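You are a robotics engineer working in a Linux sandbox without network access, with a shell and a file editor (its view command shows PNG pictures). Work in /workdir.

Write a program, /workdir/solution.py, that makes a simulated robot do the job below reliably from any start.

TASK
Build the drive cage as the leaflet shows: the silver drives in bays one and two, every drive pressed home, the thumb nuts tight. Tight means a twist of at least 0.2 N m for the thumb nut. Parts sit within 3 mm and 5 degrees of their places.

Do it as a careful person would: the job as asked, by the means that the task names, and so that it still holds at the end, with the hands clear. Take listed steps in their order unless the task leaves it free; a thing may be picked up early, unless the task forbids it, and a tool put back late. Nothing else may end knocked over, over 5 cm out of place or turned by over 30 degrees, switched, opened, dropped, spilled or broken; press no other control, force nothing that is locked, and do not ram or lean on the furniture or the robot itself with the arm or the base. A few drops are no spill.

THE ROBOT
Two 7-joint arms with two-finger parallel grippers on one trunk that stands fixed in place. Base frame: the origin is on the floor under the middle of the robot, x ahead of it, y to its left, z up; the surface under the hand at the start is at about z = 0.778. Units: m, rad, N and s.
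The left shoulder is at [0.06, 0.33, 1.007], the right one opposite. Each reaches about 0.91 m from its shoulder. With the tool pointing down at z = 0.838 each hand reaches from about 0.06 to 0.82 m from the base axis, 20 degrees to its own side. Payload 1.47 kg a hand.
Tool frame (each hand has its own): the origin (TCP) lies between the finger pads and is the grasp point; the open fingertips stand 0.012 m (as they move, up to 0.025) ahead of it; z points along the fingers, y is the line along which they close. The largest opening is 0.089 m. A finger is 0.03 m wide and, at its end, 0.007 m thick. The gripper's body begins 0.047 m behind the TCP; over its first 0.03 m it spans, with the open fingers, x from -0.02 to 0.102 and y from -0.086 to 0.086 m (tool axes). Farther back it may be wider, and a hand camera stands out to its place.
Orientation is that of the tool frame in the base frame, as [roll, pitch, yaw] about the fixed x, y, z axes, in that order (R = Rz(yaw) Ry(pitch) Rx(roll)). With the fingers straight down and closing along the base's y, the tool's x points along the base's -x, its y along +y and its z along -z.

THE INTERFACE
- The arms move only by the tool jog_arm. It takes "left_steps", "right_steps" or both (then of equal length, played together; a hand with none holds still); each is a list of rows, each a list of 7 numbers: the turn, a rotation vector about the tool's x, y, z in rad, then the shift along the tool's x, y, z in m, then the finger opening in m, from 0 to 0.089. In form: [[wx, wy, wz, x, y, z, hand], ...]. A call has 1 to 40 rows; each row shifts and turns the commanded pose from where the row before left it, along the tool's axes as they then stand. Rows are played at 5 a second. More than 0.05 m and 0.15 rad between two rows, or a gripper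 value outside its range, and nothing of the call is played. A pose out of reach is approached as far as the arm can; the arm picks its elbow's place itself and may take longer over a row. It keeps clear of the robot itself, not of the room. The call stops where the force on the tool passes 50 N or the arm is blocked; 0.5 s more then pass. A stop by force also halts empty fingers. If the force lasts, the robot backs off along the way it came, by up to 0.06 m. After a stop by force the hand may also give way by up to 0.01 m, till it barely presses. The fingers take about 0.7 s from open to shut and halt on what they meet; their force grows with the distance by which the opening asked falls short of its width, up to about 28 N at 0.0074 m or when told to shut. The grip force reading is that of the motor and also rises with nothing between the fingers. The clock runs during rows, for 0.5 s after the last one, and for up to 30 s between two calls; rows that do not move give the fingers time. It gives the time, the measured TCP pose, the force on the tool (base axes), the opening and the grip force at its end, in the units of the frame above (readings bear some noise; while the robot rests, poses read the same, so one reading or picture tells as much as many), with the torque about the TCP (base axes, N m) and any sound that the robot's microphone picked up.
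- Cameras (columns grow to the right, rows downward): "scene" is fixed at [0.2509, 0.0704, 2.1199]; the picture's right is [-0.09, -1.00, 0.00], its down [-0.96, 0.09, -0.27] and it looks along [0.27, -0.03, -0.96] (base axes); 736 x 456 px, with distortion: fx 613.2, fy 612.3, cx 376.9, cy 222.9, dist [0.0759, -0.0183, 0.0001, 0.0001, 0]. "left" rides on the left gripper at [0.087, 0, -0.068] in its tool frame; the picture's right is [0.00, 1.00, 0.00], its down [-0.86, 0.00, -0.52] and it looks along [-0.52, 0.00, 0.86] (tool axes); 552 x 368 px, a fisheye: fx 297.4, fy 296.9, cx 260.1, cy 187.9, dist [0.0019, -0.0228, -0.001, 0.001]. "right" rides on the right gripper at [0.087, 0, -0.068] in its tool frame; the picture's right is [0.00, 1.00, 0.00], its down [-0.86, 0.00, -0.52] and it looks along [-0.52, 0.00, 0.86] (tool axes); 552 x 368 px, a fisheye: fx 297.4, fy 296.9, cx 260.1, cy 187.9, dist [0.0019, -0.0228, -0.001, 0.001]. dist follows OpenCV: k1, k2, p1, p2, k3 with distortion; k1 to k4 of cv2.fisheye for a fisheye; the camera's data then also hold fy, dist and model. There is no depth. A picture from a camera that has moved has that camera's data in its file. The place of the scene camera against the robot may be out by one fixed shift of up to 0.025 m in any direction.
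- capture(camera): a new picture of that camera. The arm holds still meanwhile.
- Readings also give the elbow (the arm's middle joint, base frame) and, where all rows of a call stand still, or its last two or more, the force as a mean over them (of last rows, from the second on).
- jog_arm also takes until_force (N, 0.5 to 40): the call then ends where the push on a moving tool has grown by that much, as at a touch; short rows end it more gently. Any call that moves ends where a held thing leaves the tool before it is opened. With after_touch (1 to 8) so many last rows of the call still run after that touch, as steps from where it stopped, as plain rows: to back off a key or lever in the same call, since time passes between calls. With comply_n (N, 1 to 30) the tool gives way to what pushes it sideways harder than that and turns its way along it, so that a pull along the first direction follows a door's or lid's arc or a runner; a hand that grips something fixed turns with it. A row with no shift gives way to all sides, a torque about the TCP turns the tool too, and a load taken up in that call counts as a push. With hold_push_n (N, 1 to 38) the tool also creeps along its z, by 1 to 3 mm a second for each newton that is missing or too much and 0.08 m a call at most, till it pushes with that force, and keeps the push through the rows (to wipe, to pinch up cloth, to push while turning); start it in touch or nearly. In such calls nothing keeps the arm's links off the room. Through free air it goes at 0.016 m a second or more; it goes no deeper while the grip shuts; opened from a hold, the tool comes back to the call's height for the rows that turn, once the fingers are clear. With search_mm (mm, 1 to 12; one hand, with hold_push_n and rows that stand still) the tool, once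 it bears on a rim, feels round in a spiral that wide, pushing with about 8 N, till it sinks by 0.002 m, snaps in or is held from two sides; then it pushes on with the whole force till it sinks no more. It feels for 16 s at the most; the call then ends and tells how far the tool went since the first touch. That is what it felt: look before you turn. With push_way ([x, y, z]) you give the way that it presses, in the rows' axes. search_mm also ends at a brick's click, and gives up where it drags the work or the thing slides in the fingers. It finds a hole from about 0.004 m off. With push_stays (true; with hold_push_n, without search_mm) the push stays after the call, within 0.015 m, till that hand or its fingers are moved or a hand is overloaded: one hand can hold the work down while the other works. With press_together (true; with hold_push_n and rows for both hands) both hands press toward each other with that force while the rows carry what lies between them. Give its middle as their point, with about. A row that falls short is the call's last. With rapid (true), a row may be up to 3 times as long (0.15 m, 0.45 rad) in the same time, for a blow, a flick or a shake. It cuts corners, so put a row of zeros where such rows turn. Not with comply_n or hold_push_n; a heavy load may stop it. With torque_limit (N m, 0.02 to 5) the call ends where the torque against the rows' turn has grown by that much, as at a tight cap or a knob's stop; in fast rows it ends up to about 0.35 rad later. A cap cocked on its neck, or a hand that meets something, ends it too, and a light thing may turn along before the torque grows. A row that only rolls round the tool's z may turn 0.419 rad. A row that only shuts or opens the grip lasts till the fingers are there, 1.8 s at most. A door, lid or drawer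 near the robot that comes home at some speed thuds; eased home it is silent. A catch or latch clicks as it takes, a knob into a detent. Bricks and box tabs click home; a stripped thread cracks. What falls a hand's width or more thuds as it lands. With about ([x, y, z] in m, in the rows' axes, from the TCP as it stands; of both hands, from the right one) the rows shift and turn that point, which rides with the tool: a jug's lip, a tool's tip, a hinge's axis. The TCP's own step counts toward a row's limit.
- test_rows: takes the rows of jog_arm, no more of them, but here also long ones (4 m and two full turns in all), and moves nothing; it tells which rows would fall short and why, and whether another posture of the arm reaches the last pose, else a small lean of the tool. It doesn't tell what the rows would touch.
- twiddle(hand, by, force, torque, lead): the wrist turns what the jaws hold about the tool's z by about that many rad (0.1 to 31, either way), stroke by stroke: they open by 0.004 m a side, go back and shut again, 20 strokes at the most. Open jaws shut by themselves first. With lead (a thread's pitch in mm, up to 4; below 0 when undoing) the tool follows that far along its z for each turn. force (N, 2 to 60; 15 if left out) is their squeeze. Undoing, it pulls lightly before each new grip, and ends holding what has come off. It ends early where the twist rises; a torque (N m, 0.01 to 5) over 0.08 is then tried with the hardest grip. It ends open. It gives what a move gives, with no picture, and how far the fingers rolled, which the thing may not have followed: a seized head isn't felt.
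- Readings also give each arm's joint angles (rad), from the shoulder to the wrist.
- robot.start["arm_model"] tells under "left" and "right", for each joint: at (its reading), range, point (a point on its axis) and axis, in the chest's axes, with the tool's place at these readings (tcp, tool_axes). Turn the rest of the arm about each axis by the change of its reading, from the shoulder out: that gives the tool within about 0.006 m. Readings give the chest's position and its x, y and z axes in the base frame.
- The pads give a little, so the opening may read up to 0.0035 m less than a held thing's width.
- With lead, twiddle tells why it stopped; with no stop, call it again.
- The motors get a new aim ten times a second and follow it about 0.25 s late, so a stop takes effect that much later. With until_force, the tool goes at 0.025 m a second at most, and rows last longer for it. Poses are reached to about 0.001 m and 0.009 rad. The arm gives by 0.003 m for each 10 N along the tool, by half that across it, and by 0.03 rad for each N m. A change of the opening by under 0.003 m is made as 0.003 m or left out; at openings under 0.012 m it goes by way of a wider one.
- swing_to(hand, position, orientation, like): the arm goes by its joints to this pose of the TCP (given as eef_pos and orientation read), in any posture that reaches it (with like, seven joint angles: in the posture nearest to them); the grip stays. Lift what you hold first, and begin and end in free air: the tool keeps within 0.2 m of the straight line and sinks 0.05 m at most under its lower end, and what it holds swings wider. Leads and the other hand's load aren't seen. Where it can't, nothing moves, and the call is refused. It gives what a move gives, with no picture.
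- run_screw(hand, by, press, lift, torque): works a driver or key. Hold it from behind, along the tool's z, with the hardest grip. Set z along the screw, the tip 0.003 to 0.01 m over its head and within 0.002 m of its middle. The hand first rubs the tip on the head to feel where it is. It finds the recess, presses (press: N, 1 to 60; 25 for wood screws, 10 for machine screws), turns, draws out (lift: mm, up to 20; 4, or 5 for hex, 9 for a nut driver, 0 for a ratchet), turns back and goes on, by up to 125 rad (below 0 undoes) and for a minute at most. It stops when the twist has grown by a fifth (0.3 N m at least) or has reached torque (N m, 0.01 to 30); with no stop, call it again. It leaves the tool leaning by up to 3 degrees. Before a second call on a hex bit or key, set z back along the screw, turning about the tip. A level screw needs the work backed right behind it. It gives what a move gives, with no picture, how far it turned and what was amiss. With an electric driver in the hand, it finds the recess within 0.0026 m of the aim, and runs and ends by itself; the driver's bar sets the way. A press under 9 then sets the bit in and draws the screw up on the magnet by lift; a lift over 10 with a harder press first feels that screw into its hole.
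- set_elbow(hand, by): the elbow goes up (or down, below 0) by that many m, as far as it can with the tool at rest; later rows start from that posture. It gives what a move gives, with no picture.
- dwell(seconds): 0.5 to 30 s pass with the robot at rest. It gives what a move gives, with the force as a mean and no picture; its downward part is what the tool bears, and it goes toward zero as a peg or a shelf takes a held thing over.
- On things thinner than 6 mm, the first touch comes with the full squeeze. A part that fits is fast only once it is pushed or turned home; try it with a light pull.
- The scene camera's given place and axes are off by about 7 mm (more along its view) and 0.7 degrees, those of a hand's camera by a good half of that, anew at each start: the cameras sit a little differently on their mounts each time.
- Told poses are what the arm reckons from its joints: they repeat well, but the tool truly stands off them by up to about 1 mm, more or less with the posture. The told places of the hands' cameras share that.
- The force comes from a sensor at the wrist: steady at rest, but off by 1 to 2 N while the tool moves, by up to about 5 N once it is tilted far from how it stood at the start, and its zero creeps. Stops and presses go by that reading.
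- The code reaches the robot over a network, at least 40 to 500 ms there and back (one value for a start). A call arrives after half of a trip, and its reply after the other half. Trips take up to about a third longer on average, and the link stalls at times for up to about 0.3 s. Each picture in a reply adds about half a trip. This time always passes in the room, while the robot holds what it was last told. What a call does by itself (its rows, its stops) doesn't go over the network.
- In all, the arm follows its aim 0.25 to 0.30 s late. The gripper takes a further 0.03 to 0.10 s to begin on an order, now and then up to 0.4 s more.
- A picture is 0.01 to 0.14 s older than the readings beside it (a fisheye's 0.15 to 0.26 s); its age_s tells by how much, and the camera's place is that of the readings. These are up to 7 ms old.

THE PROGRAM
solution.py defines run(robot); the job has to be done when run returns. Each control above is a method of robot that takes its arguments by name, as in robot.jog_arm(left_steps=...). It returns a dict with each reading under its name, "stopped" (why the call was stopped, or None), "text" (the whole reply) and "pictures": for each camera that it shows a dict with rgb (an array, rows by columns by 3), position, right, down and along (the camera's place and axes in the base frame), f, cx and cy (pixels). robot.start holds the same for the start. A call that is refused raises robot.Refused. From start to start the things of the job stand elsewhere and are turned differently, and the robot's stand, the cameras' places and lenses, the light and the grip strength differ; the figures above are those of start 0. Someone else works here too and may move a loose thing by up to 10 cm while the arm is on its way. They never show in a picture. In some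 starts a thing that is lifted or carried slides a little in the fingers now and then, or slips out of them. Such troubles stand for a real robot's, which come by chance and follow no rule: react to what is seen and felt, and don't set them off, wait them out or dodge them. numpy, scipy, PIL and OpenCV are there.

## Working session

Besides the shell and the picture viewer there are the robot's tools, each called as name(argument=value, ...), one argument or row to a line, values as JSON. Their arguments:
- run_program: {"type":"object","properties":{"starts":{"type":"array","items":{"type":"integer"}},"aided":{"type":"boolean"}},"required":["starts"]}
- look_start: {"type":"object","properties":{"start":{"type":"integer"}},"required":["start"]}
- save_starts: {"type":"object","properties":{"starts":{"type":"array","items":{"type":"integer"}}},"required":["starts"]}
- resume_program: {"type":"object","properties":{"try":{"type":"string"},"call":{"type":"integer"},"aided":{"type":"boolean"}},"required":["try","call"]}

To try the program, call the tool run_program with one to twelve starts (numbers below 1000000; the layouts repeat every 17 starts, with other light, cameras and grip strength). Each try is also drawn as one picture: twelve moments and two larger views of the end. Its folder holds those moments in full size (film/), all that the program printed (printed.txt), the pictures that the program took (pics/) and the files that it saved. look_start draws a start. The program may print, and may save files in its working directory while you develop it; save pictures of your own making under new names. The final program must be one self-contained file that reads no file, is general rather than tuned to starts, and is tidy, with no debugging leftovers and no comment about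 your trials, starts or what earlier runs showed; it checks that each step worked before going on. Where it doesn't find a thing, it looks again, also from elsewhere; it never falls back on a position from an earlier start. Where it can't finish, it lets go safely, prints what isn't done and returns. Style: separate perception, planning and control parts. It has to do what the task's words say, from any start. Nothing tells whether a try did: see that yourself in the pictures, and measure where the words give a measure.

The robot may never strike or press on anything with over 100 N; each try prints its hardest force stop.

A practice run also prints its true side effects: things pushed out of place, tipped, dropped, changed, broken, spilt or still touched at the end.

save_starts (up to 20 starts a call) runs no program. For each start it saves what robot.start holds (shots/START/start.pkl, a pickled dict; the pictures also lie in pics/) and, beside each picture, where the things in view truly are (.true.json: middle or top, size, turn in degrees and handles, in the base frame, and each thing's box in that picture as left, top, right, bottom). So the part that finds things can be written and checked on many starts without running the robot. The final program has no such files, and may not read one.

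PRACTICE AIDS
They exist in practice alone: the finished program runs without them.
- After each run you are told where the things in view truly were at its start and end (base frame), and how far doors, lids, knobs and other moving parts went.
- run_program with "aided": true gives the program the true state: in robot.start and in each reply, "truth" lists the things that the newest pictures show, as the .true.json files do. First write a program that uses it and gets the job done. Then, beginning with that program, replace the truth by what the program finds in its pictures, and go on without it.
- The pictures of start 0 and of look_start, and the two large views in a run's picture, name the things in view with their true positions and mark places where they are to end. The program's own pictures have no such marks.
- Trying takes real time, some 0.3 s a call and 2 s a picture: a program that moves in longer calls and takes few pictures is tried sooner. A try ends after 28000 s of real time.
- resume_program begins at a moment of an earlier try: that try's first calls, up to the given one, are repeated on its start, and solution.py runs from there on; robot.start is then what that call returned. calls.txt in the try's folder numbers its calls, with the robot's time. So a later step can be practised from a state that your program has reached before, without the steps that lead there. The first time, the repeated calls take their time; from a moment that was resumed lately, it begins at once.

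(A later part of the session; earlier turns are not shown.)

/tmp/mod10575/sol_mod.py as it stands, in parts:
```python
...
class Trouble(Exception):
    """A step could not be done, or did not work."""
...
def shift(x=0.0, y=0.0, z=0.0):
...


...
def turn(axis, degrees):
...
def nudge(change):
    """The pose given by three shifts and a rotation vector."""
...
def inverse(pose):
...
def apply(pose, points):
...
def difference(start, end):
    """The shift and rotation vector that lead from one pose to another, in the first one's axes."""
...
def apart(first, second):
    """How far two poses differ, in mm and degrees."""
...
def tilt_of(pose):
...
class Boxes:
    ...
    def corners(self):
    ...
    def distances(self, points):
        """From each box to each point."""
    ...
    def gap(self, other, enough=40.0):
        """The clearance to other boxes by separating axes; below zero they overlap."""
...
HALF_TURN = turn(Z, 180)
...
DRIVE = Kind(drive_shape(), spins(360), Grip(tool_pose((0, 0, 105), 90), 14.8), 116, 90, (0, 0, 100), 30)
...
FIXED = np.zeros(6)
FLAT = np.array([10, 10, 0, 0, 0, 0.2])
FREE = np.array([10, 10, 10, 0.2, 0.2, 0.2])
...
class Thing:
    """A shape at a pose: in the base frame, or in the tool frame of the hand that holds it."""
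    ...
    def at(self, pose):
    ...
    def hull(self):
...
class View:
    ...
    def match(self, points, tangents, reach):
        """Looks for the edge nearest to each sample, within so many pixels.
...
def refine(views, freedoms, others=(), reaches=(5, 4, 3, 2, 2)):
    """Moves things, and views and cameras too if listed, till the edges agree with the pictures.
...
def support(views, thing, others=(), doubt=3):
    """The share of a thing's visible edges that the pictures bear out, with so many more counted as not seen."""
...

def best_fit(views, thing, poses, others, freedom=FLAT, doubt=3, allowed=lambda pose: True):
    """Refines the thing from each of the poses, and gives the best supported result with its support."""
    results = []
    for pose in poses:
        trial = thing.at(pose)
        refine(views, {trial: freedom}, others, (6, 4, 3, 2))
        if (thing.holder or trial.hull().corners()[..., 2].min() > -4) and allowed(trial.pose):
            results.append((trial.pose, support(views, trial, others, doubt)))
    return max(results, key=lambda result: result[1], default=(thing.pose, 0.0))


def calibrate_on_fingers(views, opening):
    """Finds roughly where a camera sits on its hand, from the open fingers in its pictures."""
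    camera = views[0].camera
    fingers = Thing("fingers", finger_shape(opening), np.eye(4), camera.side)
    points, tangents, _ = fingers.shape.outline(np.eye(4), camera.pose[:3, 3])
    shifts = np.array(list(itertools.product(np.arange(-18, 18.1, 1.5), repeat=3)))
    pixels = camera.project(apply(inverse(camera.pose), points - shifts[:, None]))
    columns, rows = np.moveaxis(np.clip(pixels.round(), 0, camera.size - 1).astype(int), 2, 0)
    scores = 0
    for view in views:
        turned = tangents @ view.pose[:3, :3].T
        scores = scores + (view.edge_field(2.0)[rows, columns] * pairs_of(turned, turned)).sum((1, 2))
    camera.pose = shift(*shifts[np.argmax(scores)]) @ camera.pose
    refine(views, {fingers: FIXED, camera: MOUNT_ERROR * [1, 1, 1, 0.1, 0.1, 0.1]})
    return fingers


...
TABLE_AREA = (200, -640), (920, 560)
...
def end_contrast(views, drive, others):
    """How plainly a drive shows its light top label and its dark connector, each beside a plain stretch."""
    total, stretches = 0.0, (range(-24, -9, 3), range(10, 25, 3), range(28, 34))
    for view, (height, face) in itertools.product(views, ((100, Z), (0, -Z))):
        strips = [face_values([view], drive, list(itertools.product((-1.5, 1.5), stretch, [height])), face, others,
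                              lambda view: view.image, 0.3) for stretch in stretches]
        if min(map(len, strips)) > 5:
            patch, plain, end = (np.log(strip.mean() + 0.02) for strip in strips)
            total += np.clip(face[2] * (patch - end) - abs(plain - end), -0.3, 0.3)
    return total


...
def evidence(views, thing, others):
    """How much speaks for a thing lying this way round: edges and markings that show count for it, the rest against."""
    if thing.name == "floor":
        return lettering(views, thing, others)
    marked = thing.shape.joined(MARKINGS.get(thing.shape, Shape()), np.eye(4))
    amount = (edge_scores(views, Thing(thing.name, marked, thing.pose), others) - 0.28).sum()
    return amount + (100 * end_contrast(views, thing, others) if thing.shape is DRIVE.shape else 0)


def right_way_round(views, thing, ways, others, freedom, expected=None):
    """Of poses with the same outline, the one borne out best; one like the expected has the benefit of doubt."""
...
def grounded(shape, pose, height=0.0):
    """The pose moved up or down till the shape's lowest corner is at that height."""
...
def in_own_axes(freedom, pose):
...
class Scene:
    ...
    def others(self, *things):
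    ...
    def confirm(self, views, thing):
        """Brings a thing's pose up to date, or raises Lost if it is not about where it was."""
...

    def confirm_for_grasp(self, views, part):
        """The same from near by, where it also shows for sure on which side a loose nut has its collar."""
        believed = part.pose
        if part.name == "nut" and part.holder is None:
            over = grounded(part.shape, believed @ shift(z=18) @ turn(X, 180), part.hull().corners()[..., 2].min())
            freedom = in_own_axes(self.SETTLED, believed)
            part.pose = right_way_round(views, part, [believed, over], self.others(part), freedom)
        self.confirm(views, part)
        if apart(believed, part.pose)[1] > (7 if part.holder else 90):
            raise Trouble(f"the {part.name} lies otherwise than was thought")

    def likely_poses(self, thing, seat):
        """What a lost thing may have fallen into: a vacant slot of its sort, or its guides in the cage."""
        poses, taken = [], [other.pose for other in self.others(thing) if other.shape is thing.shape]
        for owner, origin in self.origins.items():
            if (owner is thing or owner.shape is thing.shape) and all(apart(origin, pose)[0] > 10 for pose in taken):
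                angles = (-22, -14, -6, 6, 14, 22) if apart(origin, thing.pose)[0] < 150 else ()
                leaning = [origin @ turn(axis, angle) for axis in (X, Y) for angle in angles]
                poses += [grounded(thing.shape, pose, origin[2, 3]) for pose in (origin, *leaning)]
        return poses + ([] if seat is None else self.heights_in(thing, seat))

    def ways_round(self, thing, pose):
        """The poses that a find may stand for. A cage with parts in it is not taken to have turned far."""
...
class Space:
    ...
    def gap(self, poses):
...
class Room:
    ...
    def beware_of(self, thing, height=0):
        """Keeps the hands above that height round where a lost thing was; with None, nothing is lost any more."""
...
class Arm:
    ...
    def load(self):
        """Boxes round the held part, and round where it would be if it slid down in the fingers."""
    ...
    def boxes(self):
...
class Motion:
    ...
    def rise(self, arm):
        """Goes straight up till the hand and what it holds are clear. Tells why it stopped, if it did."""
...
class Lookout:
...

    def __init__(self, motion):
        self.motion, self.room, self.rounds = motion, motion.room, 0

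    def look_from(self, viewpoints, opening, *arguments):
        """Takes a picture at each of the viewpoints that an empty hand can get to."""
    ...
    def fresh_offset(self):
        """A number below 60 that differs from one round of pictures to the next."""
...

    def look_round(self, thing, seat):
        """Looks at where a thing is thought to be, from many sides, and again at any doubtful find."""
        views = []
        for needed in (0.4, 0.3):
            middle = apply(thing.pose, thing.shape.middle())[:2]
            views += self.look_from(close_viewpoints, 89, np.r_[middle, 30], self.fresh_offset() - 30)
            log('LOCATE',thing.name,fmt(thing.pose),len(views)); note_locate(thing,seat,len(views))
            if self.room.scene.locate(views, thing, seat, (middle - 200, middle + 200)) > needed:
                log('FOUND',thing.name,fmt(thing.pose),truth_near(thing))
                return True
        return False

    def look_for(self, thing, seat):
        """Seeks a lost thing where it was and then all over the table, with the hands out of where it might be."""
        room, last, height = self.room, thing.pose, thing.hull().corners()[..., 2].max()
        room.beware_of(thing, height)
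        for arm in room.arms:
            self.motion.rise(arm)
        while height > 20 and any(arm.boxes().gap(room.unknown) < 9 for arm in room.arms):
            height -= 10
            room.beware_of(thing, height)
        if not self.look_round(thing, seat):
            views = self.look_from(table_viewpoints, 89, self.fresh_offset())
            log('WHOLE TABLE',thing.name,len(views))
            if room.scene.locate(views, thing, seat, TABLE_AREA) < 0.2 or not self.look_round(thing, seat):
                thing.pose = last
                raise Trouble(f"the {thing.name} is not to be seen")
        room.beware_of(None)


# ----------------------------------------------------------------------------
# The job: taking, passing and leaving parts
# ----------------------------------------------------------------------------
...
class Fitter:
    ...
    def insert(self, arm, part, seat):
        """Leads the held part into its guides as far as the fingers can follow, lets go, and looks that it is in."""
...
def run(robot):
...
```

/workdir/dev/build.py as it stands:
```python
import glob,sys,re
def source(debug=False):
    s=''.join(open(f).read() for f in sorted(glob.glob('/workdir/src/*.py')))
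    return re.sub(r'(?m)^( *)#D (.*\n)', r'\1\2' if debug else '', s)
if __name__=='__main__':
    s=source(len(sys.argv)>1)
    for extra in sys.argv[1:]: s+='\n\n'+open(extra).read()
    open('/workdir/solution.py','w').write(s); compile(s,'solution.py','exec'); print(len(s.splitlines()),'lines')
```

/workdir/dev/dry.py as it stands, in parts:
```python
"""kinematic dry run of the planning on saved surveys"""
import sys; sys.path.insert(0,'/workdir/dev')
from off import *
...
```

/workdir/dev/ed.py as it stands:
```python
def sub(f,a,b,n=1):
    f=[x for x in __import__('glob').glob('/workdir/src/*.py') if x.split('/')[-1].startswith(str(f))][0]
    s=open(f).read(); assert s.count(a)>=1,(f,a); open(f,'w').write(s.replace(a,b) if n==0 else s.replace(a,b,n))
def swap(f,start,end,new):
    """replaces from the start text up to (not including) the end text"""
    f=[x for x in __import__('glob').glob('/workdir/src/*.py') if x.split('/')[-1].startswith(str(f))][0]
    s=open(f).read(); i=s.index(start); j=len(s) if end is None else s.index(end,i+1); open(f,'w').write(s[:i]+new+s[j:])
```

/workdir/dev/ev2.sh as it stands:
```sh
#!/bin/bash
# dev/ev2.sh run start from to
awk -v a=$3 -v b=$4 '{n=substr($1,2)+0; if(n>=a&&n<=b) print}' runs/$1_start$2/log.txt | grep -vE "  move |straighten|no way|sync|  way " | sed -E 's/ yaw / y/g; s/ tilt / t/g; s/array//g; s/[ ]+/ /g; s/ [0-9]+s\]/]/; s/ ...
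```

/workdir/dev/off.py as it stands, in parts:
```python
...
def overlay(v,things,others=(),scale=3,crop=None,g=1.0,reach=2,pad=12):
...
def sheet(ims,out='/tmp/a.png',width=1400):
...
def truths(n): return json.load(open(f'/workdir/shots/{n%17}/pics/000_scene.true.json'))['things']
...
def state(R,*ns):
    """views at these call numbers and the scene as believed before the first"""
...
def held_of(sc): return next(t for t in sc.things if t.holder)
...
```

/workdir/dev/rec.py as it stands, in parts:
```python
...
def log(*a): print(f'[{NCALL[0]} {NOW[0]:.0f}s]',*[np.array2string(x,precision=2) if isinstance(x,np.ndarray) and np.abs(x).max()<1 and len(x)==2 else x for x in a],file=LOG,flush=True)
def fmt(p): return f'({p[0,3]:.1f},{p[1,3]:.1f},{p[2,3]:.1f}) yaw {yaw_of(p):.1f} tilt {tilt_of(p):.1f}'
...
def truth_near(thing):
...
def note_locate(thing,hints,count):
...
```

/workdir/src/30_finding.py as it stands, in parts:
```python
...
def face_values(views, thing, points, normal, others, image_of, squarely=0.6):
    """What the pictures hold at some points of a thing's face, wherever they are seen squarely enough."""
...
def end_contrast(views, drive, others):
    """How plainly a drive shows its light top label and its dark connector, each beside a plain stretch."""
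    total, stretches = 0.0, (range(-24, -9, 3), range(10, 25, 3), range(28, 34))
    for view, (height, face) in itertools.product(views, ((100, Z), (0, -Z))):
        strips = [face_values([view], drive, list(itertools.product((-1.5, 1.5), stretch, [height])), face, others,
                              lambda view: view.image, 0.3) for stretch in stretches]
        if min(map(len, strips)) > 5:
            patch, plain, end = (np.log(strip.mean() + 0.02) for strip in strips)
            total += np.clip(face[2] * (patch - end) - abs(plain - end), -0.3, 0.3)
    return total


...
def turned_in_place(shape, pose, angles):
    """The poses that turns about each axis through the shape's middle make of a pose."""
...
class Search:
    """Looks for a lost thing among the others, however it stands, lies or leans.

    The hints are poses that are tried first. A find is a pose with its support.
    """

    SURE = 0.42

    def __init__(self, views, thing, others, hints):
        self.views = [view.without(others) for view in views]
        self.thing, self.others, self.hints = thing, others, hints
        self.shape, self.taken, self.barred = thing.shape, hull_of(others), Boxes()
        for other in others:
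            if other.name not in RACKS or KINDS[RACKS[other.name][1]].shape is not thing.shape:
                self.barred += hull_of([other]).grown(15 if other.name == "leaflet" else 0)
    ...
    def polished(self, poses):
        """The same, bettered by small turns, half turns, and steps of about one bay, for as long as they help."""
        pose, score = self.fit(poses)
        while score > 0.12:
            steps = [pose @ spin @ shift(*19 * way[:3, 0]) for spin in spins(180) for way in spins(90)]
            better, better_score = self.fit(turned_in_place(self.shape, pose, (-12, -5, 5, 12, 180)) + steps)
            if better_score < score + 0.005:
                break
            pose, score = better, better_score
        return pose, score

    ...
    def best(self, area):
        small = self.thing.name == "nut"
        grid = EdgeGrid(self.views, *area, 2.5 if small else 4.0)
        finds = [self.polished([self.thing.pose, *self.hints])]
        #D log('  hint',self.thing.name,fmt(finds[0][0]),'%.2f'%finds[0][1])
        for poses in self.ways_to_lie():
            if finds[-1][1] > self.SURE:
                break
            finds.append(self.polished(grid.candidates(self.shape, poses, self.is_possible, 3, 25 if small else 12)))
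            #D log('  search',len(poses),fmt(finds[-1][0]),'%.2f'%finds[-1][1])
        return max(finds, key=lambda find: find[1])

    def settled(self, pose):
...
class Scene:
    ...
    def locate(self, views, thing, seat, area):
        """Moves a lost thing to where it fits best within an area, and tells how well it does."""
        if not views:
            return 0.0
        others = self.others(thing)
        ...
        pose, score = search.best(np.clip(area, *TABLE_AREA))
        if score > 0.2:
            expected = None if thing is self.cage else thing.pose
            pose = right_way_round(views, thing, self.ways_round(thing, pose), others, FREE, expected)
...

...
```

```bash
cd /workdir && cat > /tmp/e4.py <<'E'
import sys; sys.path.insert(0,'/workdir/dev')
from ed import *
swap('80','    def look_round(','        room.beware_of(None)','''    def look_round(self, thing, seat):
        """Looks at where a thing is thought to be, from many sides, and again at a doubtful find. Gives the find."""
        views, score = [], 0.0
        for _ in range(2):
            if score < self.CLEAR:
                middle = apply(thing.pose, thing.shape.middle())[:2]
                views += self.look_from(close_viewpoints, 89, np.r_[middle, 30], self.fresh_offset() - 30)
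                #D log('LOCATE',thing.name,fmt(thing.pose),len(views)); note_locate(thing,seat,len(views))
                score = self.room.scene.locate(views, thing, seat, (middle - 200, middle + 200))
        return thing.pose, score

    def look_for(self, thing, seat):
        """Seeks a lost thing where it was and then all over the table, with the hands out of where it might be."""
        room, last, height = self.room, thing.pose, thing.hull().corners()[..., 2].max()
        room.beware_of(thing, height)
        for arm in room.arms:
            self.motion.rise(arm)
        while height > 20 and any(arm.boxes().gap(room.unknown) < 9 for arm in room.arms):
            height -= 10
            room.beware_of(thing, height)
        find = self.look_round(thing, seat)
        if find[1] < self.CLEAR:
            views = self.look_from(table_viewpoints, 89, self.fresh_offset())
            #D log('WHOLE TABLE',thing.name,len(views))
            if room.scene.locate(views, thing, seat, TABLE_AREA) > Search.FAINT:
                find = best_find([find, self.look_round(thing, seat)])
        if find[1] < Search.FAINT:
            thing.pose = last
            raise Trouble(f"the {thing.name} is not to be seen")
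        thing.pose = find[0]
        #D log('FOUND',thing.name,fmt(thing.pose),'%.2f'%find[1],truth_near(thing))
''')
sub('80','''    def __init__(self, motion):
        self.motion, self.room, self.rounds''','''    CLEAR = 0.33

    def __init__(self, motion):
        self.motion, self.room, self.rounds''')
sub('30','    SURE = 0.42','    FAINT, SURE = 0.18, 0.42')
sub('30','''        return max(finds, key=lambda find: find[1])
''','''        return best_find(finds)
''')
sub('30','        if score > 0.2:\n            expected','        if score > Search.FAINT:\n            expected')
sub('30','while score > 0.12:','while score > 0.1:')
sub('30','''    The hints are poses that are tried first. A find is a pose with its support.
''','''    The hints are poses that are tried first. Edges that the other things account for are no support here.
''')
swap('20','def best_fit(','def calibrate_on','''def best_find(finds):
    """The best of some finds, each a pose with its support."""
    return max(finds, key=lambda find: find[1])


def best_fit(views, thing, poses, others, freedom=FLAT, doubt=3, allowed=lambda pose: True):
    """Refines the thing from each of the poses, and gives the best find."""
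    finds = [(thing.pose, 0.0)]
    for pose in poses:
        trial = thing.at(pose)
        refine(views, {trial: freedom}, others, (6, 4, 3, 2))
        if (thing.holder or trial.hull().corners()[..., 2].min() > -4) and allowed(trial.pose):
            finds.append((trial.pose, support(views, trial, others, doubt)))
    return best_find(finds)


''')
E
python3 /tmp/e4.py; python3 dev/build.py dev/rec.py; (timeout 550 python3 dev/dry.py 'range(0,17,2)' > /tmp/d1.txt 2>&1 &) ; timeout 550 python3 dev/dry.py 'range(1,17,2)' > /tmp/d2.txt 2>&1; sleep 20; cat /tmp/d1.txt /tmp/d2.txt | cut -c1-170
```

```text
2534 lines
0 ok stray 1.0 wall 103 fold 2.72 swings 58 elbows 0 37 s cpu 1047 s robot ['(420.0,90.0,0.'] lrrlllllllllllrllrr []
2 ok stray 1.0 wall 30 fold 2.95 swings 83 elbows 0 37 s cpu 1082 s robot ['(330.0,135.0,0'] lrrlllllllllllrllrr []
4 ok stray 1.1 wall 44 fold 2.84 swings 73 elbows 0 37 s cpu 1072 s robot ['(360.0,15.0,0.'] lrrlllllllllllrllrr []
6 ok stray 1.0 wall 67 fold 2.79 swings 56 elbows 0 36 s cpu 1016 s robot ['(420.0,45.0,0.'] lrrlllllllllllrlrrr []
8 ok stray 1.4 wall 90 fold 2.94 swings 75 elbows 0 40 s cpu 1046 s robot ['(330.0,30.0,0.'] lrrllllllllllllrrrr []
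10 ok stray 1.0 wall 86 fold 2.76 swings 70 elbows 0 37 s cpu 1053 s robot ['(360.0,30.0,0.'] lrrlllllllllllrlrrr []
14 ok stray 1.0 wall 65 fold 2.86 swings 49 elbows 0 37 s cpu 1012 s robot ['(360.0,30.0,0.'] rrrlllllllllllrrrrr []
1 ok stray 1.0 wall 90 fold 2.85 swings 51 elbows 0 36 s cpu 949 s robot [] lrrlllllllllllrrlrr []
3 ok stray 1.3 wall 175 fold 2.76 swings 48 elbows 0 39 s cpu 1002 s robot ['(420.0,0.0,0.0'] rrrlllllllllllrrrrr []
5 ok stray 1.0 wall 17 fold 2.93 swings 83 elbows 0 40 s cpu 1099 s robot ['(360.0,135.0,0'] lrrllllllllllllllrr []
7 ok stray 1.0 wall 82 fold 2.82 swings 83 elbows 0 36 s cpu 1120 s robot ['(330.0,180.0,0'] lrrllllllllllllllrr []
9 ok stray 1.3 wall 66 fold 2.81 swings 36 elbows 0 34 s cpu 960 s robot ['(465.0,15.0,0.'] lrrlllllllllllrlrrr []
11 ok stray 1.1 wall 137 fold 2.81 swings 70 elbows 0 40 s cpu 1036 s robot ['(330.0,0.0,0.0'] rrrlllllllllllrrrrr []
13 ok stray 1.0 wall 89 fold 2.72 swings 45 elbows 0 36 s cpu 964 s robot ['(420.0,-15.0,0'] lrrlllllllllllrlrrr []
```

```bash
cd /workdir && timeout 500 python3 dev/sur.py '041_*' | cut -c1-230
```

```text
041_start100 [] worst 0.0 wall rack nuts [0.69, 0.69, 0.69, 0.68] wa:270/101 wa:366/90 bl:509/-113 bl:230/20 bl:225/-21 bl:250/-86 bl:110/30 fl:3.5/0.9 ba:550/360
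041_start101 [] worst 0.0 wall rack nuts [0.70, 0.70, 0.66, 0.64] wa:293/58 wa:425/103 bl:505/-126 bl:266/32 bl:312/-108 bl:282/-118 bl:106/59 fl:3.7/1.1 ba:570/378
041_start102 [] worst 0.0 silver drive nuts [0.77, 0.75, 0.72, 0.69] wa:330/75 wa:410/94 bl:547/-121 bl:311/56 bl:345/-94 bl:310/-104 bl:109/46 fl:4.8/0.9 ba:593/385
041_start105 [] worst 0.0 black drive nuts [0.72, 0.71, 0.69, 0.68] wa:158/17 wa:310/39 bl:564/-146 bl:290/85 bl:474/-119 bl:343/-80 bl:188/60 fl:3.6/0.9 ba:529/354
041_start107 [] worst 0.0 nut nuts [0.73, 0.72, 0.67, 0.64] wa:424/137 wa:463/-3 bl:261/-10 bl:110/44 bl:154/-91 bl:122/-43 bl:44/31 fl:4.1/1.0 ba:542/371
041_start109 [] worst 0.0 divider nuts [0.77, 0.76, 0.74, 0.69] wa:310/150 wa:242/54 bl:339/-2 bl:183/101 bl:250/-28 bl:214/-47 bl:146/30 fl:2.6/1.1 ba:615/387
041_start111 [] worst 0.0 wall rack nuts [0.77, 0.75, 0.73, 0.71] wa:382/108 wa:347/28 bl:283/14 bl:198/65 bl:220/-47 bl:230/-56 bl:76/52 fl:5.4/0.9 ba:636/424
041_start113 [] worst 0.0 wall rack nuts [0.74, 0.72, 0.70, 0.68] wa:297/132 wa:278/53 bl:388/-103 bl:252/87 bl:327/-31 bl:216/13 bl:132/35 fl:3.2/1.1 ba:665/450
041_start115 [] worst 0.0 wall rack nuts [0.73, 0.70, 0.69, 0.65] wa:281/110 wa:203/-3 bl:328/-29 bl:205/82 bl:183/-20 bl:205/-49 bl:148/35 fl:2.5/1.0 ba:564/358
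041_start121 [] worst 0.0 wall rack nuts [0.75, 0.75, 0.74, 0.74] wa:430/170 wa:451/65 bl:321/11 bl:239/100 bl:250/-32 bl:191/-28 bl:88/80 fl:4.8/1.1 ba:701/469
```

```bash
cd /workdir && cat > /tmp/t9.py <<'E'
import sys; sys.path.insert(0,'/workdir/dev')
from off import *
import sol_mod as M
M.log=lambda *a:0
print([[int(t['yaw']) for t in truths(n) if 'flash' in t['name'] or 'disk' in t['name']] for n in range(17)])
def one(run):
    R=load(run); out=[]
    for s in R['shots']:
        if not s['things']: continue
        tool=s['tools'][s['side']]
        for i,(n,p,h) in enumerate(s['things']):
            if 'drive' in n and 'rack' not in n and h is None and p[2,3]<8 and tilt_of(p)<3 and np.linalg.norm(apply(p,100*Z)-tool[:3,3])<62 and s['widths'][s['side']]<30:
                V,sc,S=state(R,s['n']); th=sc.things[i]; oth=sc.others(th); r=[]
                for w in (p,p@HALF_TURN):
                    q,sco=best_fit(V,th,[w],oth,sc.SETTLED); c=100*end_contrast(V,th.at(q),oth); r.append('%.0f%+.0f'%(evidence(V,th.at(q),oth)-c,c))
                out.append(n[0]+':'+'/'.join(r))
    return run[5:]+' '+' '.join(out)
import multiprocessing
with multiprocessing.Pool(2) as P:
    for r in P.imap(one,[r for r in sorted(glob.glob('runs/037*')+glob.glob('runs/04*')) if os.path.exists(r+'/rec.pkl')]): print(r,flush=True)
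E
timeout 500 python3 /tmp/t9.py
```

```text
[[-90, -90, -90, -90, -90], [-90, -90, -90, -90, -90], [-90, -90, -90, -90, -90], [-90, -90, -90, -90, -90], [-90, -90, -90, -90, -90], [-90, -90, -90, -90, -90], [-90, -90, -90, -90, -90], [-90, -90, -90, -90, -90], [-90, -90, -90, -90, -90], [-90, -90, -90, -90, -90], [-90, -90, -90, -90, -90], [-90, -90, -90, -90, -90], [-90, -90, -90, -90, -90], [-90, -90, -90, -90, -90], [-90, -90, -90, -90, -90], [-90, -90, -90, -90, -90], [-90, -90, -90, -90, -90]]
037_start58 s:57-16/30-24 s:56-5/28-25 b:23+30/1-30 b:21+30/-3-30 b:25+30/7-30
037_start59 s:60-8/31-29 s:63-4/28-30 b:34+30/7-30 b:28+30/4-30 b:33+30/9-30
037_start63 s:55-15/26-26 s:57-12/24-11 b:31+30/9-30 b:29+30/6-30 b:35+30/12-30
037_start66 s:51-9/25-30 s:54-7/24-26 b:25+30/6-30 b:29+30/5-30 b:33+30/14-30
037_start67 s:59-14/28-6 s:59-15/26-8 b:37+30/14-30 b:29+30/8-30 b:32+30/14-30
037_start72 s:52-20/28-13 s:56-18/27-16 b:37+30/13-30 b:34+30/11-30 b:40+30/15-30
037_start73 s:53-2/25-17 s:52-4/24-24 b:11+30/-9-30 b:9+30/-12-30 b:14+30/-7-30
037_start74 s:53-13/24-8 s:51-19/23-14 b:20+30/-1-30 b:14+30/-6-30 b:19+30/-4-30
040_start1 s:55-10/28-19 s:42-4/16-11 s:54-11/26-9 b:20+30/-1-30 b:12+30/-10-30 b:36+30/16-30 b:19+30/0-30
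040_start10 s:60-9/29-10 s:60-6/30-5 b:30+30/8-30 b:38+30/13-30 b:30+30/5-30
040_start12 s:55-8/24-25 s:53-6/22-20 b:24+30/3-30 b:22+30/-1-30 b:43+30/20-30 b:20+30/-0-30 b:30+30/7-30 b:28+30/4-30
040_start14 s:59-19/27-8 s:58-21/28-1 b:27+30/5-30 b:22+30/1-30 b:23+30/3-30 b:25+30/-4-30 b:28+30/9-30
040_start2 
040_start4 s:55-17/29-19 s:52-20/25-25 b:25+30/2-30 b:18+30/-3-30 b:22+30/-4-30
040_start6 s:58-19/27-10 s:59-19/29-11 b:31+30/7-30 b:28+30/5-30
040_start8 s:59-8/28-26 s:58-5/27-22 s:59-10/29-24 b:25+30/6-30 b:31+30/7-30 b:31+30/11-30 b:31+30/10-30
041_start100 s:48-13/26-30 s:50-11/22-28 b:29+30/7-30 b:26+30/3-30 b:33+30/14-30
041_start101 s:54-15/24-0 s:52-15/22-3 b:20+30/0-30 b:16+30/-6-30 b:21+30/-1-30
041_start102 s:56-11/27-25 s:56-9/24-23 b:26+30/4-30 b:26+30/4-30 b:40+30/21-30 b:28+30/6-30
041_start105 s:50-12/25-30 s:52-4/20-27 b:26+30/3-30 b:34+30/14-30 b:26+30/1-30 b:28+30/9-30
041_start107 
041_start109 s:58-4/31-19 s:56+3/29-20 b:32+30/12-30 b:25+30/5-30 b:31+30/12-30
041_start111 s:48-9/26-30 s:50-8/25-30 b:25+30/3-30 b:22+30/3-30 b:33+30/11-30
041_start113 s:55-12/24-4 s:50-9/20-4 s:43-8/13-11 b:24+30/3-30 b:20+30/0-30 b:26+30/4-30
041_start115 s:56-4/29-27 s:58-2/28-27 b:15+30/-5-30 b:15+30/-8-30 b:21+30/-0-30
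041_start121 s:62-16/31-26 s:62-19/31-21
```

```bash
cd /workdir && cat > /tmp/e5.py <<'E'
import sys; sys.path.insert(0,'/workdir/dev')
from ed import *
sub('30','abs(plain - end), -0.3, 0.3)','abs(plain - end), 0, 0.3)')
sub('30','(100 * end_contrast','(200 * end_contrast')
sub('30','Thing(thing.name, marked, thing.pose)','Thing(thing.name, marked, thing.pose, thing.holder)')
swap('30','    def confirm_for_grasp','    def likely_poses','''    def confirm_for_grasp(self, views, part):
        """The same from near by, where it also shows best which way round a loose nut or a drive is."""
        believed, others = part.pose, self.others(part)
        if part.name == "nut" and part.holder is None:
            over = grounded(part.shape, believed @ shift(z=18) @ turn(X, 180), part.hull().corners()[..., 2].min())
            part.pose = right_way_round(views, part, [believed, over], others, in_own_axes(self.SETTLED, believed))
        self.confirm(views, part)
        if part.shape is DRIVE.shape:
            part.pose = right_way_round(views, part, self.ways_round(part, part.pose), others, FIXED, believed)
        if apart(believed, part.pose)[1] > (7 if part.holder else 90):
            raise Trouble(f"the {part.name} lies otherwise than was thought")

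''')
E
python3 /tmp/e5.py; cat > /tmp/t9.py <<'E'
import sys,re; sys.path.insert(0,'/workdir/dev')
from off import *
import sol_mod as M
def one(run):
    R=load(run); out=[]
    for l in open(run+'/log.txt'):
        m=re.match(r'\[(\d+) \d+s\]   confirm (silver|black) drive',l)
        if not m: continue
        n=int(m.group(1)); s=[s for s in R['shots'] if s['n']==n][0]
        held=[i for i,t in enumerate(s['things']) if t[2]]
        V,sc,S=state(R,*([n-1,n] if held else [n])); tool=s['tools'][s['side']]
        th=sc.things[held[0]] if held else min((t for t in sc.things if t.shape is DRIVE.shape),key=lambda t:t.hull().distances(apply(tool,55*Z)).min())
        L=[]; M.log=lambda *a:L.append(a); r=''
        try: sc.confirm_for_grasp(V,th)
        except Trouble as e: r='!'+str(e)[-12:]
        out.append(th.name[0]+('H' if held else '' if tilt_of(th.pose)<10 else 'L')+':'+'/'.join(a[3].split('.')[0] for a in L if a[0]=='   way')+r)
    return run[5:].replace('start','')+' '+' '.join(out)
import multiprocessing
with multiprocessing.Pool(2) as P:
    for r in P.imap(one,[r for r in sorted(glob.glob('runs/03[57]*')+glob.glob('runs/04*')) if os.path.exists(r+'/rec.pkl')]): print(r,flush=True)
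E
timeout 280 python3 /tmp/t9.py | cut -c1-210;  timeout 290 python3 /tmp/t6.py | awk '{printf "%s %s %s %s: %d %d %d %d\n",$1,$2,$3,$4,$6+200*$7,$10+200*$11,$14+200*$15,$18+200*$19}' | paste - - 
```

```text
035_52 s:55/38/48/28 s:57/37/42/27 b:85/40/10/0 b:82/41/10/1 b:84/54/13/5
035_53 s:54/37/61/26 s:53/36/58/26 b:85/34/14/5 b:78/34/6/-2 b:84/43/12/4
035_54 sL:61/41/81/31! was thought s:62/40/68/30 b:92/33/18/8 b:87/39/12/2 b:95/35/22/14
035_55 
035_56 s:50/35/35/25 s:49/35/35/25 b:81/30/9/1 b:75/30/3/-5 b:86/29/11/1
035_57 s:56/37/64/26 s:56/36/55/26 sL:38/56/27/65! was thought
037_58 s:57/40/61/29 s:56/38/47/27 b:83/49/10/1 b:80/37/6/-2 b:84/30/14/5
037_59 s:59/40/56/30 s:62/39/42/29 b:94/45/16/8 b:87/43/13/4 b:93/63/18/8
037_63 s:55/35/43/25 s:57/33/44/24 b:91/38/17/9 b:89/28/15/6 b:95/49/22/13
037_66 s:51/35/48/25 s:54/33/39/23 b:84/40/15/5 b:89/54/16/5 b:93/66/22/13
037_67 s:59/38/62/27 s:58/35/60/27 b:97/22/22/14 b:88/17/17/8 b:91/21/21/13
037_72 sL:52/36/70/27! was thought s:55/36/72/27 b:97/28/22/11 b:93/36/20/11 b:100/25/25/15
037_73 s:53/36/36/25 s:52/35/37/24 b:70/34/0/-8 b:68/38/-2/-11 b:73/33/3/-6
037_74 s:52/34/55/23 s:50/31/61/22 b:79/11/8/-1 b:73/3/3/-6 b:79/6/6/-3
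040_1 s:55/39/58/29 s:42/25/25/14 s:54/36/51/26 b:79/16/8/-2 b:72/17/0/-8 b:96/24/24/15 b:78/21/9/-0
040_10 s:59/39/46/28 sL:92/27/42/32 sH:71/57/62/47 s:59/38/42/28 b:89/17/15/7 b:97/22/22/13 b:89/21/15/5 bL:38/29/29/28 bH:!where it was bH:!where it was bH:!where it was bH:!where it was bH:!where it was bH:!w
040_12 s:54/33/34/23 s:52/32/35/22 b:83/30/10/2 b:82/21/8/0 b:102/59/29/20 b:79/22/8/-0 b:90/42/16/7 b:87/25/12/4
040_14 s:59/36/65/26 s:57/37/66/27 sL:41/28/28/28 sH:90/45/36/17 b:86/32/14/4 b:82/19/11/3 b:83/23/11/2 b:84/19/11/2 b:88/21/17/7
040_2 
040_4 sL:55/38/72/28! was thought sL:52/35/72/25! was thought b:85/27/9/1 b:77/11/4/-4 b:82/22/9/1
040_6 s:58/37/68/27 s:58/39/74/29 b:90/16/16/7 b:87/19/13/4 bL:11/11/-2/-6
040_8 s:58/37/51/28 s:58/38/37/27 s:59/38/55/28 b:85/20/13/4 b:90/41/16/6 b:90/32/19/10 b:91/53/18/9
041_100 s:48/37/40/26 s:50/31/32/21 b:88/51/15/6 bL:52/19/20/16 bH:205/77/28/10 b:86/51/11/2 b:93/52/21/13
041_101 s:53/33/51/23 s:51/31/53/21 b:80/7/7/-1 b:75/4/4/-5 bL:24/22/22/23 bH:98/30/30/13 b:80/8/8/-0
041_102 s:56/36/53/26 s:55/33/47/23 b:86/35/12/2 b:86/38/13/4 b:100/76/28/20 b:87/15/15/6
041_105 s:50/35/35/24 s:52/31/30/19 b:85/73/13/2 b:94/82/22/13 b:85/62/11/1 b:87/67/17/9 bL:42/42/17/17 bL:34/42/1/10 bH:86/154/0/4! was thought bL:72/29/11/12
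041_107 
041_109 s:58/41/46/30 s:62/47/38/28 b:92/76/21/11 b:85/42/13/4 b:91/78/21/11
041_111 s:48/36/49/26 s:50/35/41/25 b:84/58/11/2 b:82/62/10/1 b:93/54/19/9
041_113 s:54/34/47/23 s:50/30/42/20 s:43/23/23/13 b:84/11/11/3 b:80/11/8/0 b:86/12/12/4
041_115 s:55/37/41/28 s:58/37/40/28 b:75/10/4/-4 b:74/17/1/-6 b:80/47/8/-0
041_121 s:61/41/58/31 s:61/41/78/31 sL:!where it was
035_57 640 silver t176: 352 503 130 306	040_1 549 silver t0: 635 332 368 160
040_1 687 black t0: 2323 763 320 193	040_10 672 silver t180: 1070 258 258 232
040_10 794 black t0: 1497 595 199 127	040_10 885 black t90: 778 601 429 393
040_12 416 black t0: 1652 555 149 53	040_12 470 black t0: 1543 552 150 83
040_12 558 black t1: 1039 451 75 15	040_14 603 silver t90: 893 219 224 199
040_14 692 black t1: 1337 497 104 29	040_14 745 black t1: 1632 606 135 38
040_6 492 black t92: 243 134 -35 -70	040_6 538 black t93: 87 87 -116 -141
040_8 536 silver t0: 932 568 538 269	040_8 700 black t0: 1712 590 201 117
041_100 430 black t87: 822 485 394 373	041_101 438 black t90: 546 255 209 165
041_102 499 black t0: 1621 374 203 127	041_105 798 black t0: 1776 579 200 112
041_105 908 black t90: 327 422 88 103	041_105 964 black t90: 573 943 204 216
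041_105 1054 black t175: 1537 22 132 124	041_105 1104 black t172: 76 170 250 451
041_105 1241 black t168: 119 144 12 1500	041_113 482 silver t0: 748 509 507 258
041_121 1031 silver t24: 52 34 32 58	041_121 1127 silver t156: 202 589 37 104
041_121 1275 silver t90: 93 93 59 56	
```

```bash
cd /workdir && sed -i 's/abs(plain - end), 0, 0.3)/abs(plain - end) - 0.25, 0, 0.3)/' src/30_finding.py; timeout 280 python3 /tmp/t9.py | sed -E 's/ b:[0-9]{2,3}\/[0-4]?[0-9]\/[-0-9]+\/[-0-9]+//g' | cut -c1-170;  timeout 290 python3 /tmp/t6.py | awk '{printf "%s %s %s %s: %d %d %d %d\n",$1,$2,$3,$4,$6,$10,$14,$18}' | paste - - 
```

```text
035_52 s:55/38/38/28 s:57/37/37/27
035_53 s:54/37/37/26 s:53/36/36/26
035_54 s:61/41/41/31 s:62/40/40/30
035_55 
035_56 s:50/35/35/25 s:49/35/35/25
035_57 s:56/37/37/26 s:56/36/36/26 s:38/56/27/38! was thought
037_58 s:57/40/40/29 s:56/38/38/27
037_59 s:59/40/40/30 s:62/39/39/29
037_63 s:55/35/35/25 s:57/33/33/24
037_66 s:51/35/35/25 s:54/33/33/23
037_67 s:59/38/38/27 s:58/35/35/27
037_72 s:52/36/36/27 s:55/36/36/27
037_73 s:53/35/35/25 s:52/35/35/24 b:68/-2/-2/-11
037_74 s:52/34/34/23 s:50/31/31/22
040_1 s:55/39/39/29 s:42/25/25/14 s:54/36/36/26
040_10 s:59/39/39/28 sL:44/27/42/32 sH:71/57/57/47 s:59/38/38/28 bL:38/29/29/28 bH:!where it was bH:!where it was bH:!where it was bH:!where it was bH:!where it was bH:!w
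040_12 s:54/33/33/23 s:52/32/32/22
040_14 s:59/36/36/26 s:57/37/37/27 sL:41/28/28/28 sH:47/36/36/17
040_2 
040_4 s:55/38/38/28 s:52/35/35/25
040_6 s:58/37/37/27 s:58/39/39/29 bL:11/11/-2/-6
040_8 s:58/37/37/28 s:58/37/37/27 s:59/38/38/28
041_100 s:48/37/37/26 s:50/31/31/21 bL:52/19/20/16 bH:205/31/28/10
041_101 s:53/33/33/23 s:51/31/31/21 bL:24/22/22/23 bH:98/30/30/13
041_102 s:56/36/36/26 s:55/33/33/23
041_105 s:50/35/35/24 s:52/30/30/19 bL:42/42/17/17 bL:34/42/1/10 bH:58/154/0/4! was thought bL:72/6/11/12
041_107 
041_109 s:58/41/41/30 s:55/38/38/28
041_111 s:48/36/36/26 s:50/35/35/25
041_113 s:54/34/34/23 s:50/30/30/20 s:43/23/23/13
041_115 s:55/37/37/28 s:58/37/37/28
041_121 s:61/41/41/31 s:61/41/41/31 sL:!where it was
035_57 640 silver t176: 244 322 118 187	040_1 549 silver t0: 414 316 255 153
040_1 687 black t0: 1484 499 320 193	040_10 672 silver t180: 679 258 251 189
040_10 794 black t0: 940 355 199 127	040_10 885 black t90: 687 601 429 393
040_12 416 black t0: 989 244 149 53	040_12 470 black t0: 928 280 150 83
040_12 558 black t1: 619 157 75 15	040_14 603 silver t90: 562 219 224 199
040_14 692 black t1: 765 209 104 29	040_14 745 black t1: 971 222 135 38
040_6 492 black t92: 137 134 -35 -70	040_6 538 black t93: 79 79 -116 -141
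040_8 536 silver t0: 723 511 352 201	040_8 700 black t0: 1047 288 201 117
041_100 430 black t87: 661 485 394 373	041_101 438 black t90: 331 255 209 165
041_102 499 black t0: 993 326 203 127	041_105 798 black t0: 1104 315 200 112
041_105 908 black t90: 327 313 87 103	041_105 964 black t90: 504 638 204 216
041_105 1054 black t175: 635 22 132 124	041_105 1104 black t172: 39 43 -6 107
041_105 1241 black t168: 119 144 -11 594	041_113 482 silver t0: 485 353 246 138
041_121 1031 silver t24: 52 34 32 58	041_121 1127 silver t156: 62 169 6 44
041_121 1275 silver t90: 93 93 59 56	
```

```bash
cd /workdir && cat > /tmp/e6.py <<'E'
import sys; sys.path.insert(0,'/workdir/dev')
from ed import *
sub('30','for view, (height, face) in itertools.product(views, ((100, Z), (0, -Z))):','for view, (height, face, least) in itertools.product(views, ((100, Z, 0.05), (0, -Z, 0.25))):')
sub('30','abs(plain - end) - 0.25, 0, 0.3)','abs(plain - end) - least, 0, 0.3)')
E
python3 /tmp/e6.py;  timeout 280 python3 /tmp/t9.py | grep -E "!" | cut -c1-200; timeout 200 python3 /tmp/t6.py | awk '{printf "%s %s %s %s: %d %d %d %d\n",$1,$2,$3,$4,$6+200*0,$10,$14,$18}' | grep -E "silver|t9" | paste - - ; dev/ev2.sh 040 10 885 925 | head -24
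```

```text
035_57 s:56/37/37/26 s:56/36/36/26 s:38/56/27/38! was thought
040_10 s:59/39/39/28 sL:44/27/42/32 sH:71/57/57/47 s:59/38/38/28 b:89/15/15/7 b:97/22/22/13 b:89/15/15/5 bL:38/29/29/28 bH:!where it was bH:!where it was bH:!where it was bH:!where it was bH:!where it
041_105 s:50/35/35/24 s:52/30/30/19 b:85/34/13/2 b:94/39/22/13 b:85/12/11/1 b:87/17/17/9 bL:42/42/17/17 bL:34/42/1/10 bH:58/154/0/4! was thought bL:72/19/11/12
041_121 s:61/41/41/31 s:61/41/41/31 sL:!where it was
035_57 640 silver t176: 244 373 118 187	040_1 549 silver t0: 485 316 255 153
040_10 672 silver t180: 679 258 251 189	040_10 885 black t90: 687 601 429 393
040_14 603 silver t90: 562 219 224 199	040_6 492 black t92: 177 134 -35 -70
040_6 538 black t93: 79 79 -116 -141	040_8 536 silver t0: 780 511 352 215
041_101 438 black t90: 331 255 209 165	041_105 908 black t90: 327 313 87 103
041_105 964 black t90: 511 654 204 216	041_113 482 silver t0: 572 353 246 168
041_121 1031 silver t24: 52 34 32 58	041_121 1127 silver t156: 62 257 11 44
041_121 1275 silver t90: 93 93 59 56	
[885] LOCATE black drive (378.1,12.3,137.2) y-90.8 t0.2 14
[885] confirm floor 0.55 [ 0.8 -0.2 -0.1 0. -0. -0.1]
[885] hint black drive (357.8,3.4,14.1) y-91.8 t4.4 0.28
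[885] search 216 (470.0,11.3,34.4) y-90.7 t90.1 0.68
[885] FOUND black drive (470.0,11.2,35.0) y-90.7 t90.0 ( ([520. , 10.6, 35. ]),  (([520., 11., 35.]), -90.0, 90))
[885] PART black drive right (520.0,10.6,48.6) y-0.7 t180.0 14.8 26.8 False
[888] confirm black drive 0.76 [-0.2 0.3 -0.3 -0. -0.1 0. ]
[889] at [ 0.4 0.1 -0.3] False
[891] grip black drive 14.7 [-0.5 1.2 -0.6]
[892] HAND OVER (550.0,-9.6,99.6) y90.0 t135.0 (550.0,38.9,128.9) y90.0 t135.0
[896] elbow right 1.3 [-0.1 0.5 0.6 1.9 0.6 0.7 -1.4]
[904] confirm black drive 0.20 [ 1.2 -2.1 -0.2 -1.4 -0.4 -1.5]
[904] TROUBLE the black drive is not where it was
[904] HAND OVER (550.0,-9.6,99.6) y90.0 t135.0 (550.0,38.9,128.9) y90.0 t135.0
[909] confirm black drive 0.16 [ 0.3 -2. -0.4 -1.6 0. -0.6]
[909] TROUBLE the black drive is not where it was
[909] HAND OVER (550.0,-9.6,99.6) y90.0 t135.0 (550.0,38.9,128.9) y90.0 t135.0
[914] confirm black drive 0.14 [-0.6 -1.1 -0.2 -0.6 0.5 -0.3]
[914] TROUBLE the black drive is not where it was
[914] HAND OVER (550.0,-9.6,99.6) y90.0 t135.0 (550.0,38.9,128.9) y90.0 t135.0
[919] confirm black drive 0.18 [ 0.4 -3.1 -0.3 -2. 0. -1. ]
[919] TROUBLE the black drive is not where it was
[919] HAND OVER (550.0,-9.6,99.6) y90.0 t135.0 (550.0,38.9,128.9) y90.0 t135.0
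[925] confirm black drive 0.20 [ 1.3 -3.1 -0.2 -1.8 -0.5 -1.5]
```

```bash
cd /workdir && cat > /tmp/t10.py <<'E'
import sys; sys.path.insert(0,'/workdir/dev')
from off import *
R=load('runs/040_start10')
V,sc,S=state(R,903,904); th=held_of(sc); oth=sc.others(th)
rng=np.random.default_rng(0); res=[]
for k in range(500):
    d=rng.normal(0,[6,0.5,8,0.02,0.3,0.02]); p,s=best_fit(V,th,[shift(z=12)@nudge(d)@shift(z=-12)@th.pose],oth,in_own_axes(sc.OFFERED,th.pose)); res.append((s,p))
res.sort(key=lambda r:-r[0])
for s,p in res[:3]: print('%.2f'%s,difference(shift(z=12),p@inverse(th.pose)@shift(z=12))*[1,1,1,57,57,57])
R=load('runs/041_start105')
c=[c for c in R['locates'] if c['ns'][-1]==908][0]
V2,sc2,S=state(R,*c['ns']); t2=sc2.things[c['index']]; p=[s for s in R['shots'] if s['n']>908][0]['things'][c['index']][1]; p=turned_in_place(t2.shape,p,[180])[0]
p,_=best_fit(V2,t2,[p],sc2.others(t2),FREE)
for v in V2:
  for h,f in ((100,Z),(0,-Z)):
    st=[face_values([v],t2.at(p),list(itertools.product((-1.5,1.5),s,[h])),f,sc2.others(t2),lambda v:v.image,0.3) for s in (range(-24, -9, 3), range(10, 25, 3), range(28, 34))]
    if max(map(len,st)): print(h,[(len(s),round(float(s.mean()),2) if len(s) else 0) for s in st])
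sheet([overlay(v,[th],oth,scale=1.1,crop='all') for v in V],width=1300)
E
python3 /tmp/t10.py
```

```text
0.37 [-10.64   0.28  15.76  -3.96  -1.69  -0.32]
0.33 [-17.77   0.48  -2.21  -1.66 -26.95  -0.41]
0.32 [  2.43   0.69  11.75   0.16 -51.08  -1.  ]
0 [(10, 0.09), (10, 0.1), (12, 0.11)]
0 [(10, 0.12), (10, 0.13), (12, 0.19)]
100 [(4, 0.3), (1, 0.17), (0, 0)]
100 [(2, 0.31), (10, 0.16), (12, 0.17)]
100 [(10, 0.31), (10, 0.13), (12, 0.2)]
0 [(10, 0.21), (10, 0.21), (12, 0.29)]
```

View /tmp/a.png

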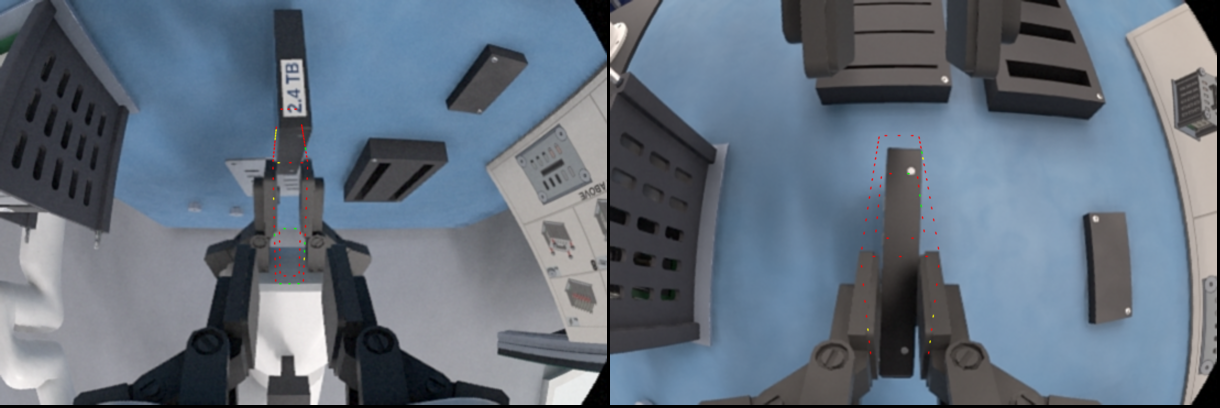

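```bash
cd /workdir && cat > /tmp/e6.py <<'E'
import sys; sys.path.insert(0,'/workdir/dev')
from ed import *
sub('30','''            patch, plain, end = (np.log(strip.mean() + 0.02) for strip in strips)
            total += np.clip(face[2] * (patch - end) - abs(plain - end) - least, 0, 0.3)
''','''            patch, *plain = (face[2] * np.log(strip.mean() + 0.02) for strip in strips)
            total += np.clip(patch - max(plain) - least, 0, 0.3)
''')
sub('30','its dark connector, each beside a plain stretch.','its dark connector, each beside two plain stretches.')
E
python3 /tmp/e6.py;  timeout 280 python3 /tmp/t9.py > /tmp/t9.txt; grep -E "!" /tmp/t9.txt| cut -c1-200; grep -oE " [sb][HL]?:[-0-9/]+" /tmp/t9.txt | tr ':/' '  ' | awk '{m=$3; if($4>m)m=$4; if($5>m)m=$5; if(m>0.8*$2) print}' | paste -s -d';'; timeout 200 python3 /tmp/t6.py | awk '{printf "%s %s %s %s: %d %d %d %d\n",$1,$2,$3,$4,$6+200*0,$10,$14,$18}' | grep -E "silver|t9" | paste - - ; python3 dev/build.py dev/rec.py
```

```text
035_57 s:56/37/37/26 s:56/36/36/26 s:38/56/27/38! was thought
040_10 s:59/39/39/28 sL:45/27/42/32 sH:71/57/57/47 s:59/38/38/28 b:89/61/15/7 b:97/61/22/13 b:89/66/15/5 bL:38/29/29/28 bH:!where it was bH:!where it was bH:!where it was bH:!where it was bH:!where it
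041_105 s:50/35/35/24 s:52/30/30/19 b:85/73/13/2 b:94/82/22/13 b:85/71/11/1 b:87/77/17/9 bL:42/42/17/17 bL:34/42/1/10 bH:112/154/0/4! was thought bL:72/66/11/12
041_121 s:61/41/41/31 s:61/41/41/31 sL:!where it was
 b 82 70 10 1; b 84 73 13 5; b 84 72 12 4; b 75 62 3 -5; s 38 56 27 38; b 94 76 16 8; b 87 73 13 4; b 93 78 18 8; b 95 78 22 13; b 84 69 15 5; b 89 76 16 5; b 93 82 22 13; b 70 60 0 -8; b 68 57 -2 -11; b 73 63 3 -6; sL 45 27 42 32; sH 71 57 57 47; b 102 85 29 20; b 79 64 8 -0; b 90 76 16 7; bL 11 11 -2 -6; b 90 76 16 6; b 91 78 18 9; b 86 71 11 2; b 93 78 21 13; bL 24 22 22 23; b 86 70 13 4; b 100 88 28 20; b 85 73 13 2; b 94 82 22 13; b 85 71 11 1; b 87 77 17 9; bL 42 42 17 17; bL 34 42 1 10; bH 112 154 0 4; bL 72 66 11 12; b 92 81 21 11; b 85 73 13 4; b 91 81 21 11; b 84 70 11 2; b 82 70 10 1; b 93 78 19 9; b 80 68 8 -0
035_57 640 silver t176: 244 374 126 187	040_1 549 silver t0: 493 316 255 153
040_10 672 silver t180: 679 258 251 189	040_10 885 black t90: 696 601 429 393
040_14 603 silver t90: 588 230 224 199	040_6 492 black t92: 177 134 -35 -70
040_6 538 black t93: 79 79 -116 -141	040_8 536 silver t0: 792 511 352 230
041_101 438 black t90: 331 255 209 165	041_105 908 black t90: 327 373 87 103
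041_105 964 black t90: 606 654 204 216	041_113 482 silver t0: 578 354 246 202
041_121 1031 silver t24: 52 34 32 58	041_121 1127 silver t156: 62 257 185 44
041_121 1275 silver t90: 93 93 59 56	
2535 lines
```

```bash
cd /workdir && timeout 500 python3 dev/sur.py '041_*' | sed -E 's/nuts \[[^]]*\]//' | cut -c1-230
```

```text
041_start100 [] worst 0.0 wall rack  wa:270/101 wa:366/90 bl:719/97 bl:281/80 bl:285/39 bl:370/34 bl:143/43 fl:3.5/0.9 ba:550/360
041_start101 [] worst 0.0 wall rack  wa:293/58 wa:425/103 bl:745/114 bl:298/97 bl:462/42 bl:432/32 bl:153/74 fl:3.7/1.1 ba:570/378
041_start102 [] worst 0.0 silver drive  wa:330/75 wa:410/94 bl:787/119 bl:349/141 bl:495/56 bl:460/46 bl:149/69 fl:4.8/0.9 ba:593/385
041_start105 [] worst 0.0 black drive  wa:158/17 wa:310/39 bl:804/94 bl:383/205 bl:684/91 bl:493/70 bl:239/114 fl:3.6/0.9 ba:529/354
041_start107 [] worst 0.0 wall rack  wa:424/137 wa:463/-3 bl:351/80 bl:143/59 bl:244/-1 bl:182/17 bl:77/38 fl:4.1/1.0 ba:542/371
041_start109 [] worst 0.0 wall rack  wa:310/150 wa:242/54 bl:459/88 bl:253/141 bl:340/62 bl:304/43 bl:147/46 fl:2.6/1.1 ba:615/387
041_start111 [] worst 0.0 wall rack  wa:382/108 wa:347/28 bl:373/104 bl:224/91 bl:310/43 bl:320/34 bl:94/47 fl:5.4/0.9 ba:636/424
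041_start113 [] worst 0.0 wall rack  wa:297/132 wa:278/53 bl:538/47 bl:278/102 bl:447/89 bl:276/73 bl:152/54 fl:3.2/1.1 ba:665/450
041_start115 [] worst 0.0 wall rack  wa:281/110 wa:203/-3 bl:448/61 bl:242/111 bl:243/40 bl:295/41 bl:145/50 fl:2.5/1.0 ba:564/358
041_start121 [] worst 0.0 wall rack  wa:430/170 wa:451/65 bl:411/101 bl:270/120 bl:340/58 bl:251/32 bl:126/76 fl:4.8/1.1 ba:701/469
```

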